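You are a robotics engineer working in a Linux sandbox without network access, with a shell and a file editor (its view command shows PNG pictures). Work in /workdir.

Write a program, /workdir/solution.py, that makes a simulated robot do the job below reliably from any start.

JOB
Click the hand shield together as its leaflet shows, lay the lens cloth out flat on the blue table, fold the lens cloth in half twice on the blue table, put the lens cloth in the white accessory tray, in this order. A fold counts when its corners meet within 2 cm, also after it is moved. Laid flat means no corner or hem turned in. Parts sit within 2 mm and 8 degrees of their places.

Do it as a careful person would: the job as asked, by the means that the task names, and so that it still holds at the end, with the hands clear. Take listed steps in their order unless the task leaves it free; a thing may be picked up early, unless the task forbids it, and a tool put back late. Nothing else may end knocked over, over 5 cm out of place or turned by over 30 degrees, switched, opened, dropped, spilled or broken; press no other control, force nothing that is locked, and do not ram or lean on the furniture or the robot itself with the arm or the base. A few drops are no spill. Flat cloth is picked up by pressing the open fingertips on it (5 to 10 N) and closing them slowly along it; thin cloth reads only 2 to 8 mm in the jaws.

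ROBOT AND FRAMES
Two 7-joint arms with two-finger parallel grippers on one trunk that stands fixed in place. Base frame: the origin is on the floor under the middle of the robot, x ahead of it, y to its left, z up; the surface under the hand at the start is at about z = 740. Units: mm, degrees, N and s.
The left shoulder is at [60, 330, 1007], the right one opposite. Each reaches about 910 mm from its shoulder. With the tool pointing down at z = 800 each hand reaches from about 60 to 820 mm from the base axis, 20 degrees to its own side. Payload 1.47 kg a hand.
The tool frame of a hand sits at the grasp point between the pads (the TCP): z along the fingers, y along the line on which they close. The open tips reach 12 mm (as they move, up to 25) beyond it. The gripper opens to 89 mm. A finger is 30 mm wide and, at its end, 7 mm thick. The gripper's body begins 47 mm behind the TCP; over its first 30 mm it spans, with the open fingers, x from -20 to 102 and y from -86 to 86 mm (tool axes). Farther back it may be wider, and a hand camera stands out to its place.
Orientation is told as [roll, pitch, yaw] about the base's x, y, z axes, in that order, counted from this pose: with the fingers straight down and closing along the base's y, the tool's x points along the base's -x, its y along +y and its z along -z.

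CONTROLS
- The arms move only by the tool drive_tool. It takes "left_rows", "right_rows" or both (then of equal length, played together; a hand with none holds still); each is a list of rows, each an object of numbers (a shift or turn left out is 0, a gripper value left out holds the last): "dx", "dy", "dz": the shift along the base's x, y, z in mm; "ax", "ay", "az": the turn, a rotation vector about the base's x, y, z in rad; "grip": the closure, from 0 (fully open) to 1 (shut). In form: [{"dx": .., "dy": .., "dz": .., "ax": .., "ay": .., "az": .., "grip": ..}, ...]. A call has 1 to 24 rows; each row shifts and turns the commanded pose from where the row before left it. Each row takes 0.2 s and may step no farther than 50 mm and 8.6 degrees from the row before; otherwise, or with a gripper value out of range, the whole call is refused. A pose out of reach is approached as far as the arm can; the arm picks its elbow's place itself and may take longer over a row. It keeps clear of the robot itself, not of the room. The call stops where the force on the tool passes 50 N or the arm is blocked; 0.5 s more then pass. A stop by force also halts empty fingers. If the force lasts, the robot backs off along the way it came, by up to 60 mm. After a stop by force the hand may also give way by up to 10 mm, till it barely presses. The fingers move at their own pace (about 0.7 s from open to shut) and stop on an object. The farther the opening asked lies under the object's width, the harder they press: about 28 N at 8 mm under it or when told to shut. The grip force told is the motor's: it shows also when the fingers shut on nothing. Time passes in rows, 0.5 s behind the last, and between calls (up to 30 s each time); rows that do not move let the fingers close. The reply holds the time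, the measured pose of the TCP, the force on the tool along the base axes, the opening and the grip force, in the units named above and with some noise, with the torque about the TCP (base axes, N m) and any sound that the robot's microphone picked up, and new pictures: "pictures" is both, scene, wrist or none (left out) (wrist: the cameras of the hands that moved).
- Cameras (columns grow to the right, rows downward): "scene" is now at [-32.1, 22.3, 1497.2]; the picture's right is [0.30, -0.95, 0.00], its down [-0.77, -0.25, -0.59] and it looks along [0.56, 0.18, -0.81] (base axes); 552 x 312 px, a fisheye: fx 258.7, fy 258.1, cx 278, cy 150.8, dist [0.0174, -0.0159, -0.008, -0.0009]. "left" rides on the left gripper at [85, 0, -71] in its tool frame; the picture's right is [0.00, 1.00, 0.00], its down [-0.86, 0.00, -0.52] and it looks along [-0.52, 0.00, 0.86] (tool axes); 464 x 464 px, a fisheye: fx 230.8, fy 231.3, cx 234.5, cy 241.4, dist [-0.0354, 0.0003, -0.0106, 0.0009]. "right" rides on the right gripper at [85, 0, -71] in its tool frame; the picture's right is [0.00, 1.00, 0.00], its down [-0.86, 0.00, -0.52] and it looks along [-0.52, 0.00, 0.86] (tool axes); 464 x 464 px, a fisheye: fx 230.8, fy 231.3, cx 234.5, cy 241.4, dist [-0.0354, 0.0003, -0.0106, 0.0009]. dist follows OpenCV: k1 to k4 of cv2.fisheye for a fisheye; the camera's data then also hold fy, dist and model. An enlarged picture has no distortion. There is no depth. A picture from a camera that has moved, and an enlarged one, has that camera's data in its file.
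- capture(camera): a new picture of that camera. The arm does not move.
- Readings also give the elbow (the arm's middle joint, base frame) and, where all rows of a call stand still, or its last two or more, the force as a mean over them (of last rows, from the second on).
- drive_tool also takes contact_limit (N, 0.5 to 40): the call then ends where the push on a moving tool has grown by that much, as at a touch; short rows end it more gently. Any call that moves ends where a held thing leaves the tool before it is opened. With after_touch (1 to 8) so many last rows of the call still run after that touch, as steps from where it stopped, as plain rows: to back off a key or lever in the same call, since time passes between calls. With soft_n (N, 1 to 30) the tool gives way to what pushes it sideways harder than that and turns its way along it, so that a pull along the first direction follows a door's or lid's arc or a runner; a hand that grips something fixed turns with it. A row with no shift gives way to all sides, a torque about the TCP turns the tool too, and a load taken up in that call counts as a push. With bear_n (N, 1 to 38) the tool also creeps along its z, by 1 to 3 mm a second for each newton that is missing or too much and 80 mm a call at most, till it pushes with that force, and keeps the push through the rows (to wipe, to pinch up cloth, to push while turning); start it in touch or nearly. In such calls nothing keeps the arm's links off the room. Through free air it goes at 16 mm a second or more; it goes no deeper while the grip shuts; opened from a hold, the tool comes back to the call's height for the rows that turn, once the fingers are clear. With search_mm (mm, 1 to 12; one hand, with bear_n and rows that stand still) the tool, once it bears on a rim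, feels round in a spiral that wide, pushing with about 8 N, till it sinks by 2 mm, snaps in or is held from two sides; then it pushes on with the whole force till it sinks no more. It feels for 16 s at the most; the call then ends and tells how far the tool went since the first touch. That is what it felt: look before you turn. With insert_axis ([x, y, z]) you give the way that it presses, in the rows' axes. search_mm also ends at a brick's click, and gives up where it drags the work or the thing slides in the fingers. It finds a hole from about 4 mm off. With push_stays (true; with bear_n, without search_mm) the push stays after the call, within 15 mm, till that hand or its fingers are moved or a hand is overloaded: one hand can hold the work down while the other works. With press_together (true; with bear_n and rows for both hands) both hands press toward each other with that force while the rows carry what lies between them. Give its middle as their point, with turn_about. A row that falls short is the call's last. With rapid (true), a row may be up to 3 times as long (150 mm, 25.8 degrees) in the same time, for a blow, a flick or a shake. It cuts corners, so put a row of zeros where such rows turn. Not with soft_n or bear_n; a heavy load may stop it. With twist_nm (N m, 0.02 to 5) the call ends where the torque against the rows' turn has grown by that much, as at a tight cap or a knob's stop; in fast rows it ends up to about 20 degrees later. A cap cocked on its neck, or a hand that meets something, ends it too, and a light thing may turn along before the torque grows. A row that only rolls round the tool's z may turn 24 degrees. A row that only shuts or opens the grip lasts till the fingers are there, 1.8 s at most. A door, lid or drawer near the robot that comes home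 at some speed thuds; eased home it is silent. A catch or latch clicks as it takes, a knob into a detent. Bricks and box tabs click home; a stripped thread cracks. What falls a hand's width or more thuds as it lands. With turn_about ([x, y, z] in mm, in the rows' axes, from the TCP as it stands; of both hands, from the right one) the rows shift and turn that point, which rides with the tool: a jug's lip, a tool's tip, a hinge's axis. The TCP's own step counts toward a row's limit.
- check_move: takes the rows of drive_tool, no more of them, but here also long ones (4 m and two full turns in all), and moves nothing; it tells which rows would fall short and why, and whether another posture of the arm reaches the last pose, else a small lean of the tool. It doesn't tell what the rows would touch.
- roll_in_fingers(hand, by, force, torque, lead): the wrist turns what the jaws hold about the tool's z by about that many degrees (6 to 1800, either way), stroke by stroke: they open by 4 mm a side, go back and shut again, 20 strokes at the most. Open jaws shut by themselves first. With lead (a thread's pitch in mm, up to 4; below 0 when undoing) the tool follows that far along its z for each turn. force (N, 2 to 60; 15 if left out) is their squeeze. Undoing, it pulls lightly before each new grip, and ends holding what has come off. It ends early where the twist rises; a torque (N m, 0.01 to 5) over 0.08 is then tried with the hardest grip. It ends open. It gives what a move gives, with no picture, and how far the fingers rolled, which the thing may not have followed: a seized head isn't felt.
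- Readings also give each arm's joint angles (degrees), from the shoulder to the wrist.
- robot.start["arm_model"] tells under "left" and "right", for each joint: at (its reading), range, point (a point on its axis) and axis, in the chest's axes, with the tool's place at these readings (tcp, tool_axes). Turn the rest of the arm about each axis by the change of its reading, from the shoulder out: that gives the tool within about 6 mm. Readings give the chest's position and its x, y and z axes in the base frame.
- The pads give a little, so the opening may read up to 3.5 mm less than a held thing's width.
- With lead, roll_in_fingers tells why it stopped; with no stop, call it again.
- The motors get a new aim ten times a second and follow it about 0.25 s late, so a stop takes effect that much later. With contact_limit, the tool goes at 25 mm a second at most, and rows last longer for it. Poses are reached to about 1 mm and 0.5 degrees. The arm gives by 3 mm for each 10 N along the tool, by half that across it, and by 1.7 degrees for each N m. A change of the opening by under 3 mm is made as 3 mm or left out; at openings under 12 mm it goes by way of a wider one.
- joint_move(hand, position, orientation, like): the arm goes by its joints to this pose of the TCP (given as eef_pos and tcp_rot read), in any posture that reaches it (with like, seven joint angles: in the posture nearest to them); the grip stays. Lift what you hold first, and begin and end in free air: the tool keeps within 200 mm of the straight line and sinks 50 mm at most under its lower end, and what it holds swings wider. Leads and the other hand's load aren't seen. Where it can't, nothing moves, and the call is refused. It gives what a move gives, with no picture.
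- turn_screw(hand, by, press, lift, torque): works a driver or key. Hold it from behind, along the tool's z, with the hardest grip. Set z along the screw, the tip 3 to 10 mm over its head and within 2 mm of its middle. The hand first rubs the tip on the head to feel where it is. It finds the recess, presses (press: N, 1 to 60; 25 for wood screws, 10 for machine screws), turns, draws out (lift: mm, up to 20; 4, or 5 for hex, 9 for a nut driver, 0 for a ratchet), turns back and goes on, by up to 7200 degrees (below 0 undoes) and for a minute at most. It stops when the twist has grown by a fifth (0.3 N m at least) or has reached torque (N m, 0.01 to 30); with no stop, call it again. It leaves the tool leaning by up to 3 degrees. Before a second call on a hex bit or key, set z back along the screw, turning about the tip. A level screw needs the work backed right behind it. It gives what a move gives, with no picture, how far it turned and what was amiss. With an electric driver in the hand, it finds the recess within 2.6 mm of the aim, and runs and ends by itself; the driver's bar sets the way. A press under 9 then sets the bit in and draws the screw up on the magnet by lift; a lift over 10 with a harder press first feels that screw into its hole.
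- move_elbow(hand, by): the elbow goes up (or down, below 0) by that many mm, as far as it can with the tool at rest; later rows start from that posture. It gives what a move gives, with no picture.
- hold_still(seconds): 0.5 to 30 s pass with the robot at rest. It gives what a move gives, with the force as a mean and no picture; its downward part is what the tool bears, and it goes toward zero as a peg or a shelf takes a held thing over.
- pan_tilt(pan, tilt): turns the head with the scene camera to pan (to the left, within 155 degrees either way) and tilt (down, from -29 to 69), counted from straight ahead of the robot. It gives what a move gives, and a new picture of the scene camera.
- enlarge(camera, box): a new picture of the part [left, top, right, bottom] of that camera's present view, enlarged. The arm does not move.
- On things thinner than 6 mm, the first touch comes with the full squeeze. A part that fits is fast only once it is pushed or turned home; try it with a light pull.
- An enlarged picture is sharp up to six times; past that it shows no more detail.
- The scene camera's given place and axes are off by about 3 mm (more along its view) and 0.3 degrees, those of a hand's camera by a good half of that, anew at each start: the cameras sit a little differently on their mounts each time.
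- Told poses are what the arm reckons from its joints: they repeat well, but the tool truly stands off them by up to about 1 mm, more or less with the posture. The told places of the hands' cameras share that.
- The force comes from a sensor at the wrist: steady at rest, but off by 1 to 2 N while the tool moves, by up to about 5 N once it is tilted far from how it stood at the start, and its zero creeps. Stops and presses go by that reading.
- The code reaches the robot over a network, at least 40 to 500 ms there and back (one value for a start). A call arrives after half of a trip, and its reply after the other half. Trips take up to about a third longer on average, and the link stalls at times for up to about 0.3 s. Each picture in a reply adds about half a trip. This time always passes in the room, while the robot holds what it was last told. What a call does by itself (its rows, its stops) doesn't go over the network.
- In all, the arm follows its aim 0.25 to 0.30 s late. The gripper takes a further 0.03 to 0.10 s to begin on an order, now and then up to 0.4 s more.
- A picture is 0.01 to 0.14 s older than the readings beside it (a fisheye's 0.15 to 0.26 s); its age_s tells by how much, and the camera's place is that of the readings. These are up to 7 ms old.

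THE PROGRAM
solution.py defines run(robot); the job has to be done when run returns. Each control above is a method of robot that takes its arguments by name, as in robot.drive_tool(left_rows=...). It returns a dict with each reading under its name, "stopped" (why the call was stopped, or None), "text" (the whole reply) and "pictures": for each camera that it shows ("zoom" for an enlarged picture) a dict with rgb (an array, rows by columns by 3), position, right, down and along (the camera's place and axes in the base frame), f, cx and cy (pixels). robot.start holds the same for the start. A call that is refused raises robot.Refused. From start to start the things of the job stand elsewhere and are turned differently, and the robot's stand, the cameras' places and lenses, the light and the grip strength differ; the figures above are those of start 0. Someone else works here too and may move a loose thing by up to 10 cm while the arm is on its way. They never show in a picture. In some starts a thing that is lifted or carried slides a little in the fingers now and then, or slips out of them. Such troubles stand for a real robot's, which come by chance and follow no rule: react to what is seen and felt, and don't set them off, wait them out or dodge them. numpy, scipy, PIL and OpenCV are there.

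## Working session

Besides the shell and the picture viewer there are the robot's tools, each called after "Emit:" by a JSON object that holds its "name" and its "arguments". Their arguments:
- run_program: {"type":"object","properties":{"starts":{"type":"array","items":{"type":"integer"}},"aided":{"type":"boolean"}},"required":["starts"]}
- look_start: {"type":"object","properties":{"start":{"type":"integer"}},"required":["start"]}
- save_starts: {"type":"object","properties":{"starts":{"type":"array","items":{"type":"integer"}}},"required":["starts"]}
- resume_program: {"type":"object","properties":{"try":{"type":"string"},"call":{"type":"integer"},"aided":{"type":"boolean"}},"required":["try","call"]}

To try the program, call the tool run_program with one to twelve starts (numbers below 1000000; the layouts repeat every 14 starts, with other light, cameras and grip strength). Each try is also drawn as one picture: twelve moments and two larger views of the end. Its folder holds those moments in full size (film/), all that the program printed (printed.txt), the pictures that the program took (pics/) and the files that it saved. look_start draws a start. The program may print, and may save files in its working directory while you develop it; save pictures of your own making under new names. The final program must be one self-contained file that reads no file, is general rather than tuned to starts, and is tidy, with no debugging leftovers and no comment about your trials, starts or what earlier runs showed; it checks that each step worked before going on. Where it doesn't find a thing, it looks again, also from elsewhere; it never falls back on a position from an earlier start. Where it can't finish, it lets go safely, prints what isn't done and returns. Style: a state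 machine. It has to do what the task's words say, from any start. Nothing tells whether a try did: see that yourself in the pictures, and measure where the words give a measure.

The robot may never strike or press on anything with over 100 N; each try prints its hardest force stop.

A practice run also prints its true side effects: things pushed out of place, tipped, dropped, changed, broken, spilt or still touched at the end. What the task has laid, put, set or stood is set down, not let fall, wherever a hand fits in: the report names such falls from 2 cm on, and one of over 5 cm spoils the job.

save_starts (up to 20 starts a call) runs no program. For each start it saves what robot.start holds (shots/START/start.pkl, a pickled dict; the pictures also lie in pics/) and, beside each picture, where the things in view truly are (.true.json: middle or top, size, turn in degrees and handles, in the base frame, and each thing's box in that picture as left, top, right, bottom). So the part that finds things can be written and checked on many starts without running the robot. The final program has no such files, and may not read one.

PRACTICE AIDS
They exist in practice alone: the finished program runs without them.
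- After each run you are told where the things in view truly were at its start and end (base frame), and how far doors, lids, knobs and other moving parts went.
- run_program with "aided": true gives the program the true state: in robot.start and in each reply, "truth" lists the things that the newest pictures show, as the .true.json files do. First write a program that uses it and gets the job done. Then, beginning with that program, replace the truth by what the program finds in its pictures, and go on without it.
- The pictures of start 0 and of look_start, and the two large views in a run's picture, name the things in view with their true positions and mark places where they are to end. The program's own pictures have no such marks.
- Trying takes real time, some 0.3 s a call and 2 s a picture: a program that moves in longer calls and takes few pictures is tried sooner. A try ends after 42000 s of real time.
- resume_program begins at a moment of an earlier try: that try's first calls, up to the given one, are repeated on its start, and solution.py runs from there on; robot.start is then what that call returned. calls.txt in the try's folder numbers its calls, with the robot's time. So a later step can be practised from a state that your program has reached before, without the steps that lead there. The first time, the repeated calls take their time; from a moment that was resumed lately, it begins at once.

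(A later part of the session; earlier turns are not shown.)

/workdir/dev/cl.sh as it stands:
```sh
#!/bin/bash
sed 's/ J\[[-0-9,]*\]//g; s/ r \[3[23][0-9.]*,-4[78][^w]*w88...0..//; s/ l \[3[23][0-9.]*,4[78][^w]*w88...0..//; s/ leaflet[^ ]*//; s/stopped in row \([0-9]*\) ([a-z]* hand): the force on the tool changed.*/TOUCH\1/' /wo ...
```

```bash
cd /workdir/dev; cat > c2.sh <<'E'
#!/bin/bash
W=${W:-400} ./cl.sh $1 | sed 's/ [lr] \[3[23][0-9.]*,-*4[78][^w]*w[0-9./]*//g; s/ cover\[[^ ]*,76[06]\][^ ]*//g; s/ cover\[[^ ]*,759\][^ ]*//g; s/ green\[[^ ]*,7\(63\|59\)\][^ ]*//g' | grep -v "^t[0-9.]* *$" | cut -c1-190
E
chmod +x c2.sh; echo ==== 56; ./c2.sh 031_start56 | sed -n '/locate black/,$p' | head -110
```

```text
==== 56
    locate black grip [344.2 224.6 737.6] yaw 75.5 tilt 7.8 share 0.76
    locate black grip [388.   17.6 816. ] yaw -118.6 tilt 15.2 share 0.77
    locate black grip [587.6 -10.6 786.7] yaw 178.7 tilt 32.9 share 0.56
    locate black grip [519.4  -5.3 794.4] yaw 6.9 tilt 25.1 share 0.61
t147.9 l [352.7,75.6,871.9] [-0.3,0.3,61.5] F[0.1,0.0,0.3] w62.7/0.1  
  pic 020_find glass[605,205,774]y89t0 shield[346,214,762]y180t104 shield[559,206,766]y-91t0
    locate black grip [359.7   3.3 773.5] yaw 88.7 tilt 0.0 share 0.35
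t150.3 l [352.5,76.7,909.1] [-0.3,0.3,61.5] F[0.1,0.0,-0.2] w62.7/0.1  
t154.9 l [278.3,133.1,909.8] [0.0,-0.1,-104.6] F[0.3,-0.2,0.1] w62.7/0.1  
t156.2 l [278.1,133.6,872.4] [0.0,-0.1,-104.7] F[0.0,-0.1,0.4] w62.7/0.0  
  pic 021_find glass[605,205,774]y89t0 shield[346,214,762]y180t104 shield[559,206,766]y-91t0
    locate black grip [346.3 215.3 758.7] yaw 75.6 tilt 96.4 share 0.77
== STAND_GRIP_UP
t164.8 r [356.0,249.8,823.3] [0.0,0.1,-104.5] F[-0.1,-0.1,0.1] w66.9/0.0  
t167.7 r [355.9,249.5,771.4] [0.0,0.1,-104.5] F[-0.1,-0.2,0.4] w66.9/0.0  
t168.9 r [357.2,249.9,773.9] [0.2,0.1,-104.6] F[1.3,0.0,3.1] w46.1/27.6  
t170.1 r [355.9,249.1,862.1] [-0.1,0.1,-104.6] F[0.2,0.0,0.3] w46.1/28.1  
t171.1 r [355.8,249.5,909.8] [-0.1,0.1,-104.5] F[0.2,-0.4,-0.4] w46.1/27.8  
t174.1 r [464.1,29.6,964.5] [-45.0,0.0,154.9] F[0.0,-0.1,0.0] w46.1/28.2  
t175.3 r [464.2,31.6,963.3] [-45.0,0.0,155.0] F[-0.1,-0.1,-0.2] w46.1/27.9  
t179.7 l [425.7,113.9,1004.7] [-45.0,0.1,-25.1] F[1.1,-1.1,-1.5] w62.7/0.0  
t181.0 l [425.9,114.1,1004.8] [-45.0,0.1,-25.1] F[1.0,-1.3,-1.4] w49.9/0.0  
t183.6 l [413.1,84.9,973.8] [-45.0,0.1,-25.1] F[0.9,-1.0,-1.8] w49.9/0.1  
t185.0 l [412.5,84.8,973.6] [-45.1,-0.1,-25.3] F[-1.4,0.0,-1.0] w30.4/27.5 r [465.0,31.3,963.0] [-45.1,-0.1,155.0] F[2.2,-1.0,-1.1] w45.1/28.0  
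t186.8 l [412.8,84.2,973.8] [-45.0,0.1,-25.1] F[1.0,-1.0,-1.6] w29.6/28.3 r [437.1,-26.6,1026.6] [-45.1,0.0,154.9] F[-0.3,0.0,0.5] w72.3/0.1  
t189.8 l [413.0,84.6,973.7] [-45.0,0.1,-25.1] F[0.9,-1.1,-1.5] w29.6/28.5  
t196.5 l [388.7,173.8,909.7] [0.1,0.2,88.8] F[0.0,0.0,0.2] w29.6/27.5  
t197.9 l [388.3,174.0,844.6] [0.1,-0.1,88.9] F[0.1,-0.1,0.1] w29.6/28.0  
t198.8 l [387.8,173.8,819.6] [0.1,-0.1,88.9] F[0.1,-0.1,0.2] w29.6/28.1  
t200.7 l [388.9,173.9,798.3] [0.1,-0.1,88.9] F[0.2,-0.2,0.1] w28.0/27.8 TOUCH6
t202.1 l [387.9,174.0,863.8] [0.1,-0.1,88.8] F[0.1,-0.2,-0.2] w40.0/0.1  
== SURVEY
t205.5 l [392.9,187.5,1028.1] [-0.2,7.8,-179.7] F[0.6,-0.1,0.1] w70.1/0.0  
  pic 022_survey glass[605,205,774]y89t0 shield[389,206,771]y-2t0 shield[559,206,766]y-91t0
    fit red shell [564.1 207.  755.5] yaw 179.0 moved [-1.73 -0.24  0.  ] [0.  0.  0.1] share 0.89
    fit red shell [557.2 207.1 755.5] yaw -1.2 moved [-5.24  0.27  0.  ] [ 0.   0.  -0.1] share 0.98
    fit window holder [518.1 207.8 755.5] yaw 89.0 moved [0. 0. 0.] [0. 0. 0.] share 0.00
    fit grip socket [620.3 215.8 755.5] yaw 179.0 moved [-2.01 -9.86  0.  ] [0. 0. 0.] share 0.37
    fit window holder [600.5 206.1 755.5] yaw -91.2 moved [ 0.15 -2.62  0.  ] [0. 0. 0.] share 0.69
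    fit grip socket [505.4 207.8 755.5] yaw -1.2 moved [ 2.26 -0.41  0.  ] [0. 0. 0.] share 0.85
t209.4 l [603.2,291.6,863.2] [-0.1,0.1,89.1] F[0.1,-0.4,0.0] w70.1/0.0  
  pic 023_measure glass[605,205,774]y89t0 shield[389,206,771]y-2t0 shield[559,206,766]y-91t0
    fit window holder [605.1 205.3 755.3] yaw -91.0 moved [ 0.81  1.97 -0.24] [0.  0.  0.1] share 0.78
== FIND_PART
t212.8 l [415.9,209.8,854.6] [0.0,-0.1,179.0] F[0.2,-0.3,0.2] w70.1/0.1  
  pic 024_measure glass[605,205,774]y89t0 shield[389,206,771]y-2t0 shield[559,206,766]y-91t0
    fit grip socket [505.  206.7 755.5] yaw -1.0 moved [ 1.87 -1.52  0.  ] [0.  0.  0.1] share 1.00
    locate black grip [389.7 208.2 773.5] yaw 88.1 tilt 0.0 share 0.93
    locate black grip [601.5 196.  781.3] yaw -86.9 tilt 20.5 share 0.76
    locate black grip [627.8 284.1 779.2] yaw -172.7 tilt 75.8 share 0.49
    locate black grip [222.6 293.6 781.8] yaw 79.9 tilt 21.4 share 0.48
t221.0 l [324.6,123.3,873.5] [-0.1,-0.1,-91.8] F[0.2,-0.2,0.1] w70.1/0.1  
  pic 025_find glass[605,205,774]y89t0 shield[389,206,771]y-2t0 shield[559,206,766]y-91t0
    locate black grip [389.7 206.2 767.4] yaw 88.2 tilt 1.8 share 0.97
== PICK_PART
t223.8 l [387.6,239.2,840.1] [0.8,1.4,-91.7] F[0.0,-0.4,0.5] w49.9/0.1  
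t225.9 l [388.8,239.3,814.5] [0.8,1.4,-91.7] F[-0.2,0.0,0.8] w49.9/0.2 TOUCH7
!! the fingers came down on something
== CLEAR_HANDS
t227.7 l [386.9,237.5,879.1] [0.9,1.4,-91.7] F[-0.2,-0.1,0.1] w62.1/0.1  
== SURVEY
t232.2 l [428.1,36.0,1027.8] [0.0,8.1,-179.8] F[0.4,-0.2,0.3] w70.1/0.0  
  pic 026_survey glass[605,205,774]y89t0 shield[402,179,771]y0t0 shield[559,206,766]y-91t0
    fit red shell [568.  205.9 755.5] yaw 179.0 moved [-3.64 -0.52  0.  ] [0.  0.  0.1] share 0.90
    fit red shell [558.1 206.  755.5] yaw -1.0 moved [-6.27  0.5   0.  ] [0.  0.  0.1] share 0.98
    fit window holder [512.9 206.7 755.5] yaw 89.0 moved [-0.06  9.15  0.  ] [0. 0. 0.] share 0.03
    fit grip socket [617.7 203.5 755.5] yaw 179.0 moved [4.24 1.49 0.  ] [0. 0. 0.] share 0.25
    fit window holder [603.3 207.5 755.5] yaw -91.0 moved [-2.24 -0.81  0.  ] [0. 0. 0.] share 0.48
    fit grip socket [506.3 206.9 755.5] yaw -1.0 moved [ 2.15 -0.05  0.  ] [0. 0. 0.] share 0.97
t235.8 l [605.2,289.9,863.0] [-0.2,0.0,89.0] F[-0.2,-0.4,0.0] w70.1/0.1  
  pic 027_measure glass[605,205,774]y89t0 shield[402,179,771]y0t0 shield[559,206,766]y-91t0
    fit window holder [605.2 205.  755.3] yaw -91.0 moved [ 0.25  1.08 -0.22] [ 0.  0. -0.] share 0.93
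== FIND_PART
t239.2 l [419.1,206.8,854.0] [-0.1,0.0,179.1] F[0.2,-0.3,0.1] w70.1/0.0  
  pic 028_measure glass[605,205,774]y89t0 shield[402,179,771]y0t0 shield[559,206,766]y-91t0
    fit grip socket [505.  206.9 755.3] yaw -1.1 moved [-0.15  0.11  0.  ] [ 0.  0. -0.] share 1.00
    locate black grip [403.7 180.1 773.3] yaw 90.9 tilt 0.0 share 0.94
    locate black grip [595.5 186.5 808. ] yaw -99.8 tilt 34.3 share 0.76
    locate black grip [473.7 187.6 798.6] yaw 173.0 tilt 20.6 share 0.59
    locate black grip [526.1 493.2 706.6] yaw 59.1 tilt 14.2 share 0.57
t248.1 l [343.3,93.8,871.9] [0.2,-0.1,-88.9] F[0.0,0.0,-0.1] w70.1/0.0  
  pic 029_find glass[605,205,774]y89t0 shield[402,179,771]y0t0 shield[559,206,766]y-91t0
    locate black grip [402.7 178.9 767.4] yaw 90.1 tilt 1.4 share 0.96
== PICK_PART
t251.0 l [399.3,212.9,838.4] [1.0,0.7,-89.9] F[0.1,-0.2,0.2] w49.9/0.1  
t253.4 l [400.3,212.4,793.5] [1.0,0.8,-89.9] F[0.1,0.0,0.0] w49.9/0.1  
t255.0 l [400.4,212.4,793.8] [1.0,0.8,-89.9] F[0.2,-0.1,0.6] w28.0/27.6  
== LINE_UP
t256.0 l [399.9,212.7,845.2] [1.0,0.8,-89.9] F[0.2,-0.3,-0.3] w28.0/27.8  
t259.2 l [538.6,205.1,844.4] [0.1,0.1,179.0] F[0.2,-0.3,-0.2] w28.0/27.9  
  pic 030_size_up glass[605,205,774]y89t0 shield[505,205,822]y-91t1 shield[559,206,766]y-91t0
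    fit black grip [503.2 205.5 800.5] yaw -1.0 moved [-0.51 -0.13  3.2 ] [0. 0. 0.] share 0.76
t260.7 l [504.0,205.7,823.5] [0.1,0.1,179.1] F[0.3,0.0,-0.3] w28.0/28.3  
t261.7 l [503.5,206.0,813.1] [0.1,0.1,179.1] F[0.3,-0.2,-0.1] w28.0/27.5  
t262.8 l [503.4,206.0,813.3] [0.1,0.1,179.1] F[0.3,-0.2,-0.2] w28.0/27.4  
  pic 031_line_up glass[605,205,774]y89t0 shield[470,206,791]y-91t1 shield[559,206,766]y-91t0
    fit grip socket [505.2 206.8 755.3] yaw -1.1 moved [ 0.19 -0.03  0.  ] [0. 0. 0.] share 0.67
    fit black grip [468.  206.4 769.4] yaw -0.9 moved [ 0.05  0.   -0.  ] [0. 0. 0.] share 0.87
t265.4 l [507.9,199.2,809.0] [-10.1,-7.1,179.8] F[-0.5,0.2,-0.1] w28.0/28.0  
t269.3 l [504.8,205.0,805.5] [0.2,-0.1,179.1] F[0.4,-1.0,0.5] w28.0/27.9  
== SEAT_PART
t270.6 l [505.1,205.0,798.0] [0.2,0.0,179.1] F[0.2,-0.4,1.2] w28.0/28.2 TOUCH2
t272.3 l [505.2,204.7,797.6] [0.3,0.7,179.1] F[-1.9,0.0,19.1] w28.0/28.1  
t273.7 l [504.6,204.6,796.3] [0.1,0.8,179.1] F[-3.6,0.7,29.1] w28.0/28.1  heard: snap
t275.1 l [504.6,205.1,796.6] [0.1,0.6,178.9] F[-0.5,-0.3,0.9] w28.0/28.8  
t276.5 l [504.3,205.1,861.2] [-0.1,0.0,178.9] F[0.4,-0.5,-0.1] w40.0/0.1  
== CHECK_PART
t279.8 l [606.5,289.8,862.1] [-0.1,-0.3,89.0] F[0.0,-0.3,0.2] w40.0/0.0  
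  pic 032_measure glass[606,204,774]y89t0 shield[471,206,774]y-91t0 shield[560,205,766]y-90t0
    fit window holder [606.3 204.1 755.5] yaw -90.6 moved [0.82 1.12 0.22] [0.  0.  0.5] share 0.88
```

```bash
cd /workdir/dev; echo ==== 68; ./c2.sh 031_start68 | sed -n '/locate dark/,$p' | sed 's/ glass\[.*t0 shield\[434[^ ]*//' | head -75
```

```text
==== 68
    locate dark green filter glass [ 609.4 -136.9  759.7] yaw 89.9 tilt 0.0 share 1.00
    locate dark green filter glass [ 696.2 -143.   741.5] yaw 89.0 tilt 6.1 share 1.00
    locate dark green filter glass [638.8  46.2 799. ] yaw 96.1 tilt 34.2 share 0.64
    locate dark green filter glass [879.  138.2 711.4] yaw 2.2 tilt 46.6 share 0.54
t46.3 r [609.1,-221.9,848.7] [0.1,0.1,-89.9] F[0.1,0.0,-0.2] w63.3/0.1  
  pic 007_find shield[604,57,766]y-90t0
    locate dark green filter glass [ 609.8 -138.3  759.7] yaw 90.0 tilt 0.0 share 0.83
== PICK_PART
t48.2 r [609.5,-138.8,824.0] [0.1,0.1,-90.0] F[0.1,-0.3,-0.2] w66.5/0.0  
t50.6 r [609.8,-138.7,778.9] [0.1,0.1,-90.0] F[-0.2,-0.2,-0.2] w66.5/0.0  
t53.6 r [609.8,-138.8,779.0] [0.1,0.1,-90.0] F[0.0,-0.1,-0.1] w50.8/16.6  
== LINE_UP
t54.6 r [608.5,-138.6,820.3] [0.0,0.1,-90.0] F[-0.1,-0.2,-0.7] w50.8/16.8  
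t56.7 r [549.4,56.9,820.3] [0.1,0.1,-90.0] F[-0.3,0.0,-0.4] w50.8/17.0  
  pic 008_size_up green[550,58,801]y-90t0 shield[604,57,766]y-90t0
    fit dark green filter glass [549.4  57.7 799.7] yaw 90.0 moved [ 0.77  0.02 -0.14] [-0.   0.5 -0. ] share 0.99
t58.2 r [649.6,55.5,819.0] [-0.2,0.6,-90.0] F[-0.1,0.0,-0.4] w44.4/0.2 stopped in row 5 (right hand): the held thing left the tool; the comma 
!! stopped in row 5 (right hand): the held thing left the tool; the commanded pose is now the measured one
== CLEAR_HANDS
t59.6 r [649.0,55.2,883.8] [-0.2,0.7,-90.0] F[-0.5,-0.1,-0.7] w56.3/0.1  
t60.9 r [649.5,54.7,884.3] [-0.1,0.7,-90.0] F[-0.2,-0.1,-0.2] w56.3/0.2  
== SURVEY
t64.1 r [442.6,38.5,1028.1] [0.1,8.1,179.9] F[-0.2,-0.1,-0.1] w70.3/0.0  
  pic 009_survey green[642,57,773]y-88t0 shield[604,57,766]y-90t0
    fit red shell [601.8  58.6 753.2] yaw -0.2 moved [-3.99 -0.38  0.  ] [ 0.   0.  -0.2] share 0.99
    fit red shell [608.4  58.6 753.2] yaw 179.8 moved [-2.59  0.4   0.  ] [ 0.   0.  -0.2] share 0.90
    fit window holder [649.5  58.6 753.2] yaw 89.8 moved [ 0.19 -1.71  0.  ] [0. 0. 0.] share 0.72
    fit grip socket [550.2  59.2 753.2] yaw -0.2 moved [2.34 0.4  0.  ] [0. 0. 0.] share 0.78
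    fit window holder [555.1  58.7 753.2] yaw -90.2 moved [-0.   -7.27  0.  ] [0. 0. 0.] share 0.01
    fit grip socket [651.2  55.4 753.2] yaw 179.8 moved [11.2  3.1  0. ] [0. 0. 0.] share 0.19
t67.6 r [647.8,-26.8,861.7] [-0.2,0.0,-90.2] F[-0.2,0.0,-0.3] w70.3/0.1  
  pic 010_measure green[642,57,773]y-88t0 shield[604,57,766]y-90t0
    fit window holder [650.1  57.4 753.5] yaw 89.7 moved [-1.   -2.29  0.25] [ 0.   0.  -0.1] share 0.73
== FIND_PART
    locate dark green filter glass [637.5  57.5 784.5] yaw 90.8 tilt 3.4 share 0.95
    locate dark green filter glass [682.4 -98.5 769.5] yaw 91.3 tilt 4.3 share 0.65
    locate dark green filter glass [ 683.9 -132.1  765.6] yaw 90.5 tilt 2.1 share 0.71
    locate dark green filter glass [457.   56.8 757.8] yaw 89.5 tilt 44.7 share 0.69
t69.9 r [647.9,-26.4,849.4] [-0.1,0.0,-89.2] F[0.1,-0.2,-0.2] w70.3/0.0  
  pic 011_find green[642,57,773]y-88t0 shield[604,57,766]y-90t0
    locate dark green filter glass [652.3  57.5 774.3] yaw 89.9 tilt 7.9 share 0.69
== PICK_PART
t71.6 r [643.2,57.1,838.0] [8.0,0.9,-90.2] F[-0.2,-0.1,-0.1] w66.5/0.1  
t74.0 r [649.9,57.4,792.1] [7.9,0.8,-90.2] F[-0.8,0.1,-0.7] w66.5/0.5  
t75.1 r [650.0,57.6,793.1] [8.0,0.9,-90.2] F[-0.5,0.0,-0.4] w66.5/0.1  
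t76.5 r [649.7,57.7,793.5] [7.9,0.9,-90.2] F[-1.7,0.2,0.8] w45.5/0.7  
!! the dark green filter glass is not in the fingers
== CLEAR_HANDS
t78.1 r [640.9,56.2,857.6] [7.9,0.9,-90.2] F[0.0,0.1,0.0] w57.7/0.1  
t79.3 r [641.1,56.1,857.5] [7.9,0.9,-90.2] F[-0.3,0.0,-0.3] w57.7/0.1  
== SURVEY
t82.5 r [471.6,-111.2,1028.0] [0.1,8.1,-179.9] F[0.0,-0.1,-0.1] w69.6/0.0  
  pic 012_survey green[632,56,778]y-90t90 shield[616,58,766]y-90t0
    fit red shell [614.   58.3 753.2] yaw -0.3 moved [-3.85  1.28  0.  ] [ 0.   0.  -0.3] share 0.99
    fit red shell [621.7  58.2 753.2] yaw 179.6 moved [-3.86 -1.24  0.  ] [ 0.   0.  -0.4] share 0.90
    fit window holder [661.5  58.  753.2] yaw 89.7 moved [ 0.05 -1.52  0.  ] [0. 0. 0.] share 0.69
    fit grip socket [562.1  58.8 753.2] yaw -0.3 moved [2.14 0.26 0.  ] [0. 0. 0.] share 1.00
    fit window holder [568.3  58.5 753.2] yaw -90.4 moved [ 0.04 -7.36  0.  ] [0. 0. 0.] share 0.03
    fit grip socket [666.8  46.3 753.2] yaw 179.6 moved [ 8.83 11.62  0.  ] [0. 0. 0.] share 0.40
t86.0 r [659.8,-27.5,861.0] [-0.1,-0.1,-90.1] F[-0.1,0.1,-0.2] w69.6/0.1  
  pic 013_measure green[632,56,778]y-90t90 shield[616,58,766]y-90t0
    fit window holder [662.3  57.9 753.9] yaw 89.7 moved [-0.04 -2.35  0.67] [ 0.  0. -0.] share 0.74
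== FIND_PART
    locate dark green filter glass [ 692.6 -138.3  747.8] yaw 89.8 tilt 8.8 share 0.96
    locate dark green filter glass [663.2  57.7 772.9] yaw 90.2 tilt 1.5 share 0.87
    locate dark green filter glass [591.   58.2 757.7] yaw -3.4 tilt 22.9 share 0.63
    locate dark green filter glass [682.4  24.2 759.7] yaw 179.9 tilt 0.0 share 0.49
t88.2 r [668.0,-20.5,848.3] [0.0,0.0,-89.7] F[-0.3,-0.1,-0.1] w69.6/0.1  
  pic 014_find green[632,56,778]y-90t90 shield[616,58,766]y-90t0
    locate dark green filter glass [667.4  62.4 759.7] yaw 89.8 tilt 0.0 share 0.56
!! the dark green filter glass is not in sight
== CLEAR_HANDS
t90.0 r [668.1,-20.7,913.5] [0.0,0.0,-89.6] F[-0.3,-0.1,-0.6] w81.5/0.1  
t91.3 r [668.3,-21.0,913.5] [0.0,0.0,-89.7] F[-0.1,-0.2,-0.2] w81.5/0.1  
== SURVEY
```

```bash
cd /workdir; cat dev/core.py
```

```text
import math
from enum import Enum

import cv2
import numpy as np
from scipy import ndimage, optimize
from scipy.spatial.transform import Rotation

DOWN = np.diag([-1.0, 1.0, -1.0])
UP = np.array([0.0, 0.0, 1.0])
CAMERA_IN_TOOL = np.array([85.0, 0.0, -71.0])
STILL = [{}, {}]
TABLE = 740.0


class Trouble(Exception):
    """A step did not work."""


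# ---------------------------------------------------------------- geometry

def unit(v):
    v = np.asarray(v, float)
    return v / max(np.linalg.norm(v), 1e-9)


def length(v):
    return float(np.linalg.norm(v))


def at(xy, z):
    return np.array([xy[0], xy[1], z], float)


def heading(degrees):
    return np.array([math.cos(math.radians(degrees)), math.sin(math.radians(degrees))])


def bearing(v):
    return math.degrees(math.atan2(v[1], v[0]))


def wrap(degrees, period=360.0):
    return (degrees + period / 2) % period - period / 2


def turn(axis, degrees):
    return Rotation.from_rotvec(unit(axis) * math.radians(degrees)).as_matrix()


def rotvec(matrix):
    return Rotation.from_matrix(matrix).as_rotvec()


def tool(yaw, lean=0.0, toward=0.0):
    """Fingers down, turned by yaw, then leant so that they point toward a bearing."""
    return turn(at(heading(toward - 90), 0), lean) @ turn(UP, yaw) @ DOWN


def frame(along, closing):
    """The tool's axes from the way the fingers point and the line on which they close."""
    z = unit(along)
    y = unit(closing - z * np.dot(closing, z))
    return np.column_stack([np.cross(y, z), y, z])


def angles_of(axes):
    return [float(a) for a in Rotation.from_matrix(axes @ DOWN.T).as_euler("xyz", degrees=True)]


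def grip_for(opening):
    return float(np.clip(1 - opening / 88.8, 0, 1))


class Pose:
    """Where a thing is: its origin and its axes."""

    def __init__(self, origin, axes=np.eye(3)):
        self.origin, self.axes = np.array(origin, float), axes

    @property
    def yaw(self):
        return bearing(self.axes[:, 0])

    @property
    def tilt(self):
        return math.degrees(math.acos(np.clip(self.axes[2, 2], -1, 1)))

    def __call__(self, points):
        return self.origin + np.asarray(points, float) @ self.axes.T

    def __matmul__(self, other):
        return Pose(self(other.origin), self.axes @ other.axes)

    def inverse(self):
        return Pose(-self.origin @ self.axes, self.axes.T)

    def nudged(self, by):
        """Shifted (mm) and turned (degrees) along its own axes."""
        return self @ Pose(by[:3], Rotation.from_rotvec(by[3:], degrees=True).as_matrix())


def level(xy, z, yaw):
    return Pose(at(xy, z), turn(UP, yaw))


# ---------------------------------------------------------------- cameras

def project(pic, points):
    d = np.asarray(points, float) - pic["position"]
    x, y, z = d @ pic["right"], d @ pic["down"], d @ pic["along"]
    if pic.get("model") == "fisheye":
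        r = np.maximum(np.hypot(x, y), 1e-9)
        t = np.arctan2(r, z)
        s = t * np.polyval(np.r_[pic["dist"][::-1], 1], t * t) / r
    else:
        s = 1 / np.maximum(z, 1e-6)
    return np.stack([pic["cx"] + pic["f"] * x * s, pic["cy"] + pic.get("fy", pic["f"]) * y * s], -1)


def rays(pic, pixels):
    pixels = np.asarray(pixels, float)
    x = (pixels[..., 0] - pic["cx"]) / pic["f"]
    y = (pixels[..., 1] - pic["cy"]) / pic.get("fy", pic["f"])
    z = np.ones_like(x)
    if pic.get("model") == "fisheye":
        r = np.maximum(np.hypot(x, y), 1e-9)
        t = r.copy()
        for _ in range(8):
            t = r / np.polyval(np.r_[pic["dist"][::-1], 1], np.minimum(t, 1.5) ** 2)
        x, y, z = x * np.sin(t) / r, y * np.sin(t) / r, np.cos(t)
    d = x[..., None] * pic["right"] + y[..., None] * pic["down"] + z[..., None] * pic["along"]
    return d / np.linalg.norm(d, axis=-1, keepdims=True)


def on_plane(pic, pixels, z):
    d = rays(pic, pixels)
    return pic["position"] + d * ((z - pic["position"][2]) / d[..., 2])[..., None]


def mounted(pic, hand):
    """A hand camera's data with the tool at this pose."""
    return dict(pic, position=hand(CAMERA_IN_TOOL), right=hand.axes[:, 1],
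                down=hand.axes @ [-0.856, 0, -0.517], along=hand.axes @ [-0.517, 0, 0.856])


def box_round(pic, points):
    """The part of the picture that holds these points."""
    pixels = project(pic, points)
    height, width = pic["rgb"].shape[:2]
    low = np.clip(pixels.min(0), 0, [width - 20, height - 20])
    high = np.clip(pixels.max(0), low + 20, [width, height])
    return [int(low[0]), int(low[1]), int(high[0]), int(high[1])]


def square(centre, half, z):
    return np.array([[centre[0] + a * half, centre[1] + b * half, z] for a in (-1, 0, 1) for b in (-1, 0, 1)])


class Plan:
    """A picture redrawn on a level plane as seen from above: rows run along x, columns along y."""

    def __init__(self, pic, centre, half, z, step=1.0):
        self.pic, self.z, self.step = pic, z, step
        half = np.broadcast_to(half, 2)
        self.origin = np.asarray(centre[:2], float) - half
        i, j = np.mgrid[:int(2 * half[0] / step) + 1, :int(2 * half[1] / step) + 1]
        self.x, self.y = self.origin[0] + i * step, self.origin[1] + j * step
        pixels = project(pic, np.dstack([self.x, self.y, np.full(i.shape, z)])).astype(np.float32)
        height, width = pic["rgb"].shape[:2]
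        self.seen = (pixels >= 0).all(2) & (pixels[..., 0] <= width - 1) & (pixels[..., 1] <= height - 1)
        self.rgb = cv2.remap(np.ascontiguousarray(pic["rgb"]), pixels[..., 0], pixels[..., 1], cv2.INTER_LINEAR)

    def place(self, cells):
        """Base x, y of (column, row) cells."""
        return self.origin + np.asarray(cells, float)[..., ::-1] * self.step

    def cell(self, xy):
        return ((np.asarray(xy, float)[..., :2] - self.origin) / self.step)[..., ::-1]


# ---------------------------------------------------------------- arms

class Kinematics:
    """The arm's own model: where the tool is for given joints, and the reverse."""

    def __init__(self, model, chest, chest_axes):
        axes = np.array(chest_axes, float).T
        self.zero = np.radians(model["at"])
        self.limits = np.radians(model["range"])
        self.points = np.array(model["point"]) @ axes.T + chest
        self.axes = np.array([unit(axes @ a) for a in model["axis"]])
        self.tcp = axes @ model["tcp"] + chest
        self.tool = axes @ np.array(model["tool_axes"]).T
        self.shoulder = self.points[0]

    def forward(self, joints):
        spin, shift = np.eye(3), np.zeros(3)
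        points, axes = [], []
        turns = Rotation.from_rotvec(self.axes * (joints - self.zero)[:, None]).as_matrix()
        for point, axis, step in zip(self.points, self.axes, turns):
            points.append(spin @ point + shift)
            axes.append(spin @ axis)
            shift = shift + spin @ (point - step @ point)
            spin = spin @ step
        return spin @ self.tcp + shift, spin @ self.tool, np.array(points), np.array(axes)

    def solve(self, position, axes, seed):
        """Joints near the seed that reach the pose, or None."""
        joints = np.array(seed, float)
        for _ in range(60):
            p, r, points, joint_axes = self.forward(joints)
            error = np.r_[(position - p) / 300, rotvec(axes @ r.T)]
            if length(error) < 1e-3:
                return joints
            jacobian = np.vstack([np.cross(joint_axes, p - points).T / 300, joint_axes.T])
            step = jacobian.T @ np.linalg.solve(jacobian @ jacobian.T + 2e-3 * np.eye(6), error)
            joints = joints + step * min(1, 0.4 / max(np.abs(step).max(), 1e-9))
        return None

    def margin(self, joints):
        """Degrees left to the nearest joint limit or to the stretched elbow."""
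        room = np.minimum(joints - self.limits[:, 0], self.limits[:, 1] - joints)
        return float(min(np.degrees(room).min(), np.degrees(joints[3]) - 22))

    def posture(self, position, axes):
        """Elbow-up joints for the pose, or None."""
        reach = position - self.shoulder
        first = math.radians(bearing(reach)) * self.axes[0][2]
        best = None
        for last in (-2.0, 0.0, 2.0):
            joints = self.solve(position, axes, [first, 0.3, 0, 1.7, 0, 1.2, last])
            if joints is not None:
                joints[6] = wrap(joints[6], 2 * math.pi)
                cost = abs(joints[2]) + abs(joints[4])
                if self.margin(joints) > 0 and (best is None or cost < best[0]):
                    best = cost, joints
        return None if best is None else best[1]

    def ease(self, hand):
        """The margin of the joints with the tool at this pose."""
        joints = self.posture(hand.origin, hand.axes)
        return -1.0 if joints is None else self.margin(joints)


class Arm:
    """One arm with its camera. It keeps track of the commanded pose, from which drive_tool's rows count."""

    def __init__(self, rig, name):
        start = rig.robot.start
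        self.rig, self.name, self.side = rig, name, 1 if name == "left" else -1
        self.model = Kinematics(start["arm_model"][name], np.array(start["chest position"]), start["chest axes"])
        self.lens, self.eye = None, CAMERA_IN_TOOL
        self.sync()

    def reading(self, key):
        return self.rig.last[f"{self.name}_{key}"]

    @property
    def position(self):
        return np.array(self.reading("eef_pos"), float)

    @property
    def axes(self):
        return Rotation.from_euler("xyz", self.reading("tcp_rot"), degrees=True).as_matrix() @ DOWN

    @property
    def pose(self):
        return Pose(self.position, self.axes)

    @property
    def joints(self):
        return np.radians(self.reading("joint angles"))

    @property
    def opening(self):
        return float(self.reading("grip_width"))

    @property
    def force(self):
        return np.array(self.reading("wrist_force"), float)

    @property
    def torque(self):
        return 1000 * np.array(self.reading("torque"), float)

    def holds(self, width):
        return abs(self.opening - width) < 4.5 and self.reading("grasp_force") > 6

    @property
    def loaded(self):
        return self.opening > 15 and self.reading("grasp_force") > 6

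    def sync(self):
        self.aim, self.aim_axes = self.position, self.axes

    def rows(self, position=None, axes=None, opening=None, speed=240.0, count=None):
        """Rows for a straight move from the commanded pose, which is moved on to its end."""
        position = self.aim if position is None else np.asarray(position, float)
        axes = self.aim_axes if axes is None else axes
        shift, spin = position - self.aim, rotvec(axes @ self.aim_axes.T)
        count = count or max(1, math.ceil(length(shift) / (0.2 * speed)), math.ceil(length(spin) / 0.145))
        row = dict(zip(("dx", "dy", "dz", "ax", "ay", "az"), map(float, np.r_[shift, spin] / count)))
        if opening is not None:
            row["grip"] = grip_for(opening)
        self.aim, self.aim_axes = position.copy(), axes
        return [dict(row) for _ in range(count)]

    def drive(self, rows, **options):
        return self.rig.drive({self: rows}, **options)

    def move(self, position=None, axes=None, opening=None, speed=240.0, **options):
        return self.drive(self.rows(position, axes, opening, speed), **options)

    def home_in(self, goal):
        """Correct the command until the readings show the goal, along the tool's x."""
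        for _ in range(3):
            way = goal.axes[:, 0]
            miss = (goal.origin - self.position) @ way
            if abs(miss) < 0.6:
                return
            self.drive(self.rows(self.aim + 0.7 * miss * way) + STILL)

    def feel(self, position, limit=4.0):
        """Move slowly; tells whether the tool touched something on the way."""
        return bool(self.move(position, speed=25, contact_limit=limit)["stopped"])

    def travel(self, position, axes, opening=None):
        """Go through free air to a pose, by the joints where a straight move would wind up the wrist."""
        position = np.asarray(position, float)
        goal = self.model.posture(position, axes)
        if goal is None:
            raise Trouble(f"the {self.name} hand does not reach {np.round(position)}")
        if np.abs(goal - self.joints)[[2, 4]].max() > 1.2 or not self.passable(position, axes):
            self.move(at(self.aim, max(self.aim[2], 910)))
            self.aim, self.aim_axes = at(position, max(position[2], 910)), axes
            self.rig.note(self.rig.robot.joint_move(hand=self.name, position=self.aim.tolist(),
                                                    orientation=angles_of(axes), like=np.degrees(goal).tolist()))
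            self.sync()
        self.drive(self.rows(position, axes, opening) + STILL)

    def passable(self, position, axes):
        """Whether the joints keep off their limits on the straight way to a pose."""
        joints, spin = self.joints, rotvec(axes @ self.aim_axes.T)
        count = max(1, math.ceil(length(position - self.aim) / 120), math.ceil(length(spin) / 0.5))
        for s in np.arange(1, count + 1) / count:
            joints = self.model.solve(self.aim + s * (position - self.aim),
                                      Rotation.from_rotvec(s * spin).as_matrix() @ self.aim_axes, joints)
            if joints is None or self.model.margin(joints) < 3:
                return False
        return True

    def park(self):
        self.travel([330, 480 * self.side, 1020], tool(180))

    def look(self, points=None):
        """A picture of the hand's camera, enlarged round the points if there are any."""
        if points is None:
            pic = self.rig.capture(self.name)
        else:
            pic = self.rig.enlarge(self.name, box_round(mounted(self.lens, self.pose), points))
        return dict(pic, position=self.pose(self.eye))


class Rig:
    """The robot with its two arms and its latest readings."""

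    def __init__(self, robot):
        self.robot, self.last, self.snapped = robot, robot.start, False
        self.arms = self.left, self.right = Arm(self, "left"), Arm(self, "right")

    def note(self, reply):
        self.last = {**self.last, **reply}
        self.snapped |= "snap" in reply["text"]
        return reply

    def drive(self, plan, **options):
        """Play rows for one or both arms. Any stop but an expected touch is a Trouble."""
        count = max(len(rows) for rows in plan.values())
        plan = {arm: rows + [{}] * (count - len(rows)) for arm, rows in plan.items()}
        for first in range(0, count, 24):
            part = {f"{arm.name}_rows": rows[first:first + 24] for arm, rows in plan.items()}
            reply = self.note(self.robot.drive_tool(**part, **options))
            if reply["stopped"]:
                break
        for arm in plan:
            if reply["stopped"] or "bear_n" in options or length(arm.aim - arm.position) > 12 + length(arm.force):
                arm.sync()
        if reply["stopped"] and not ("contact_limit" in options and "changed by" in reply["stopped"]):
            raise Trouble(reply["stopped"])
        return reply

    def capture(self, camera):
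        return self.robot.capture(camera=camera)["pictures"][camera]

    def enlarge(self, camera, box):
        return self.robot.enlarge(camera=camera, box=box)["pictures"]["zoom"]
```

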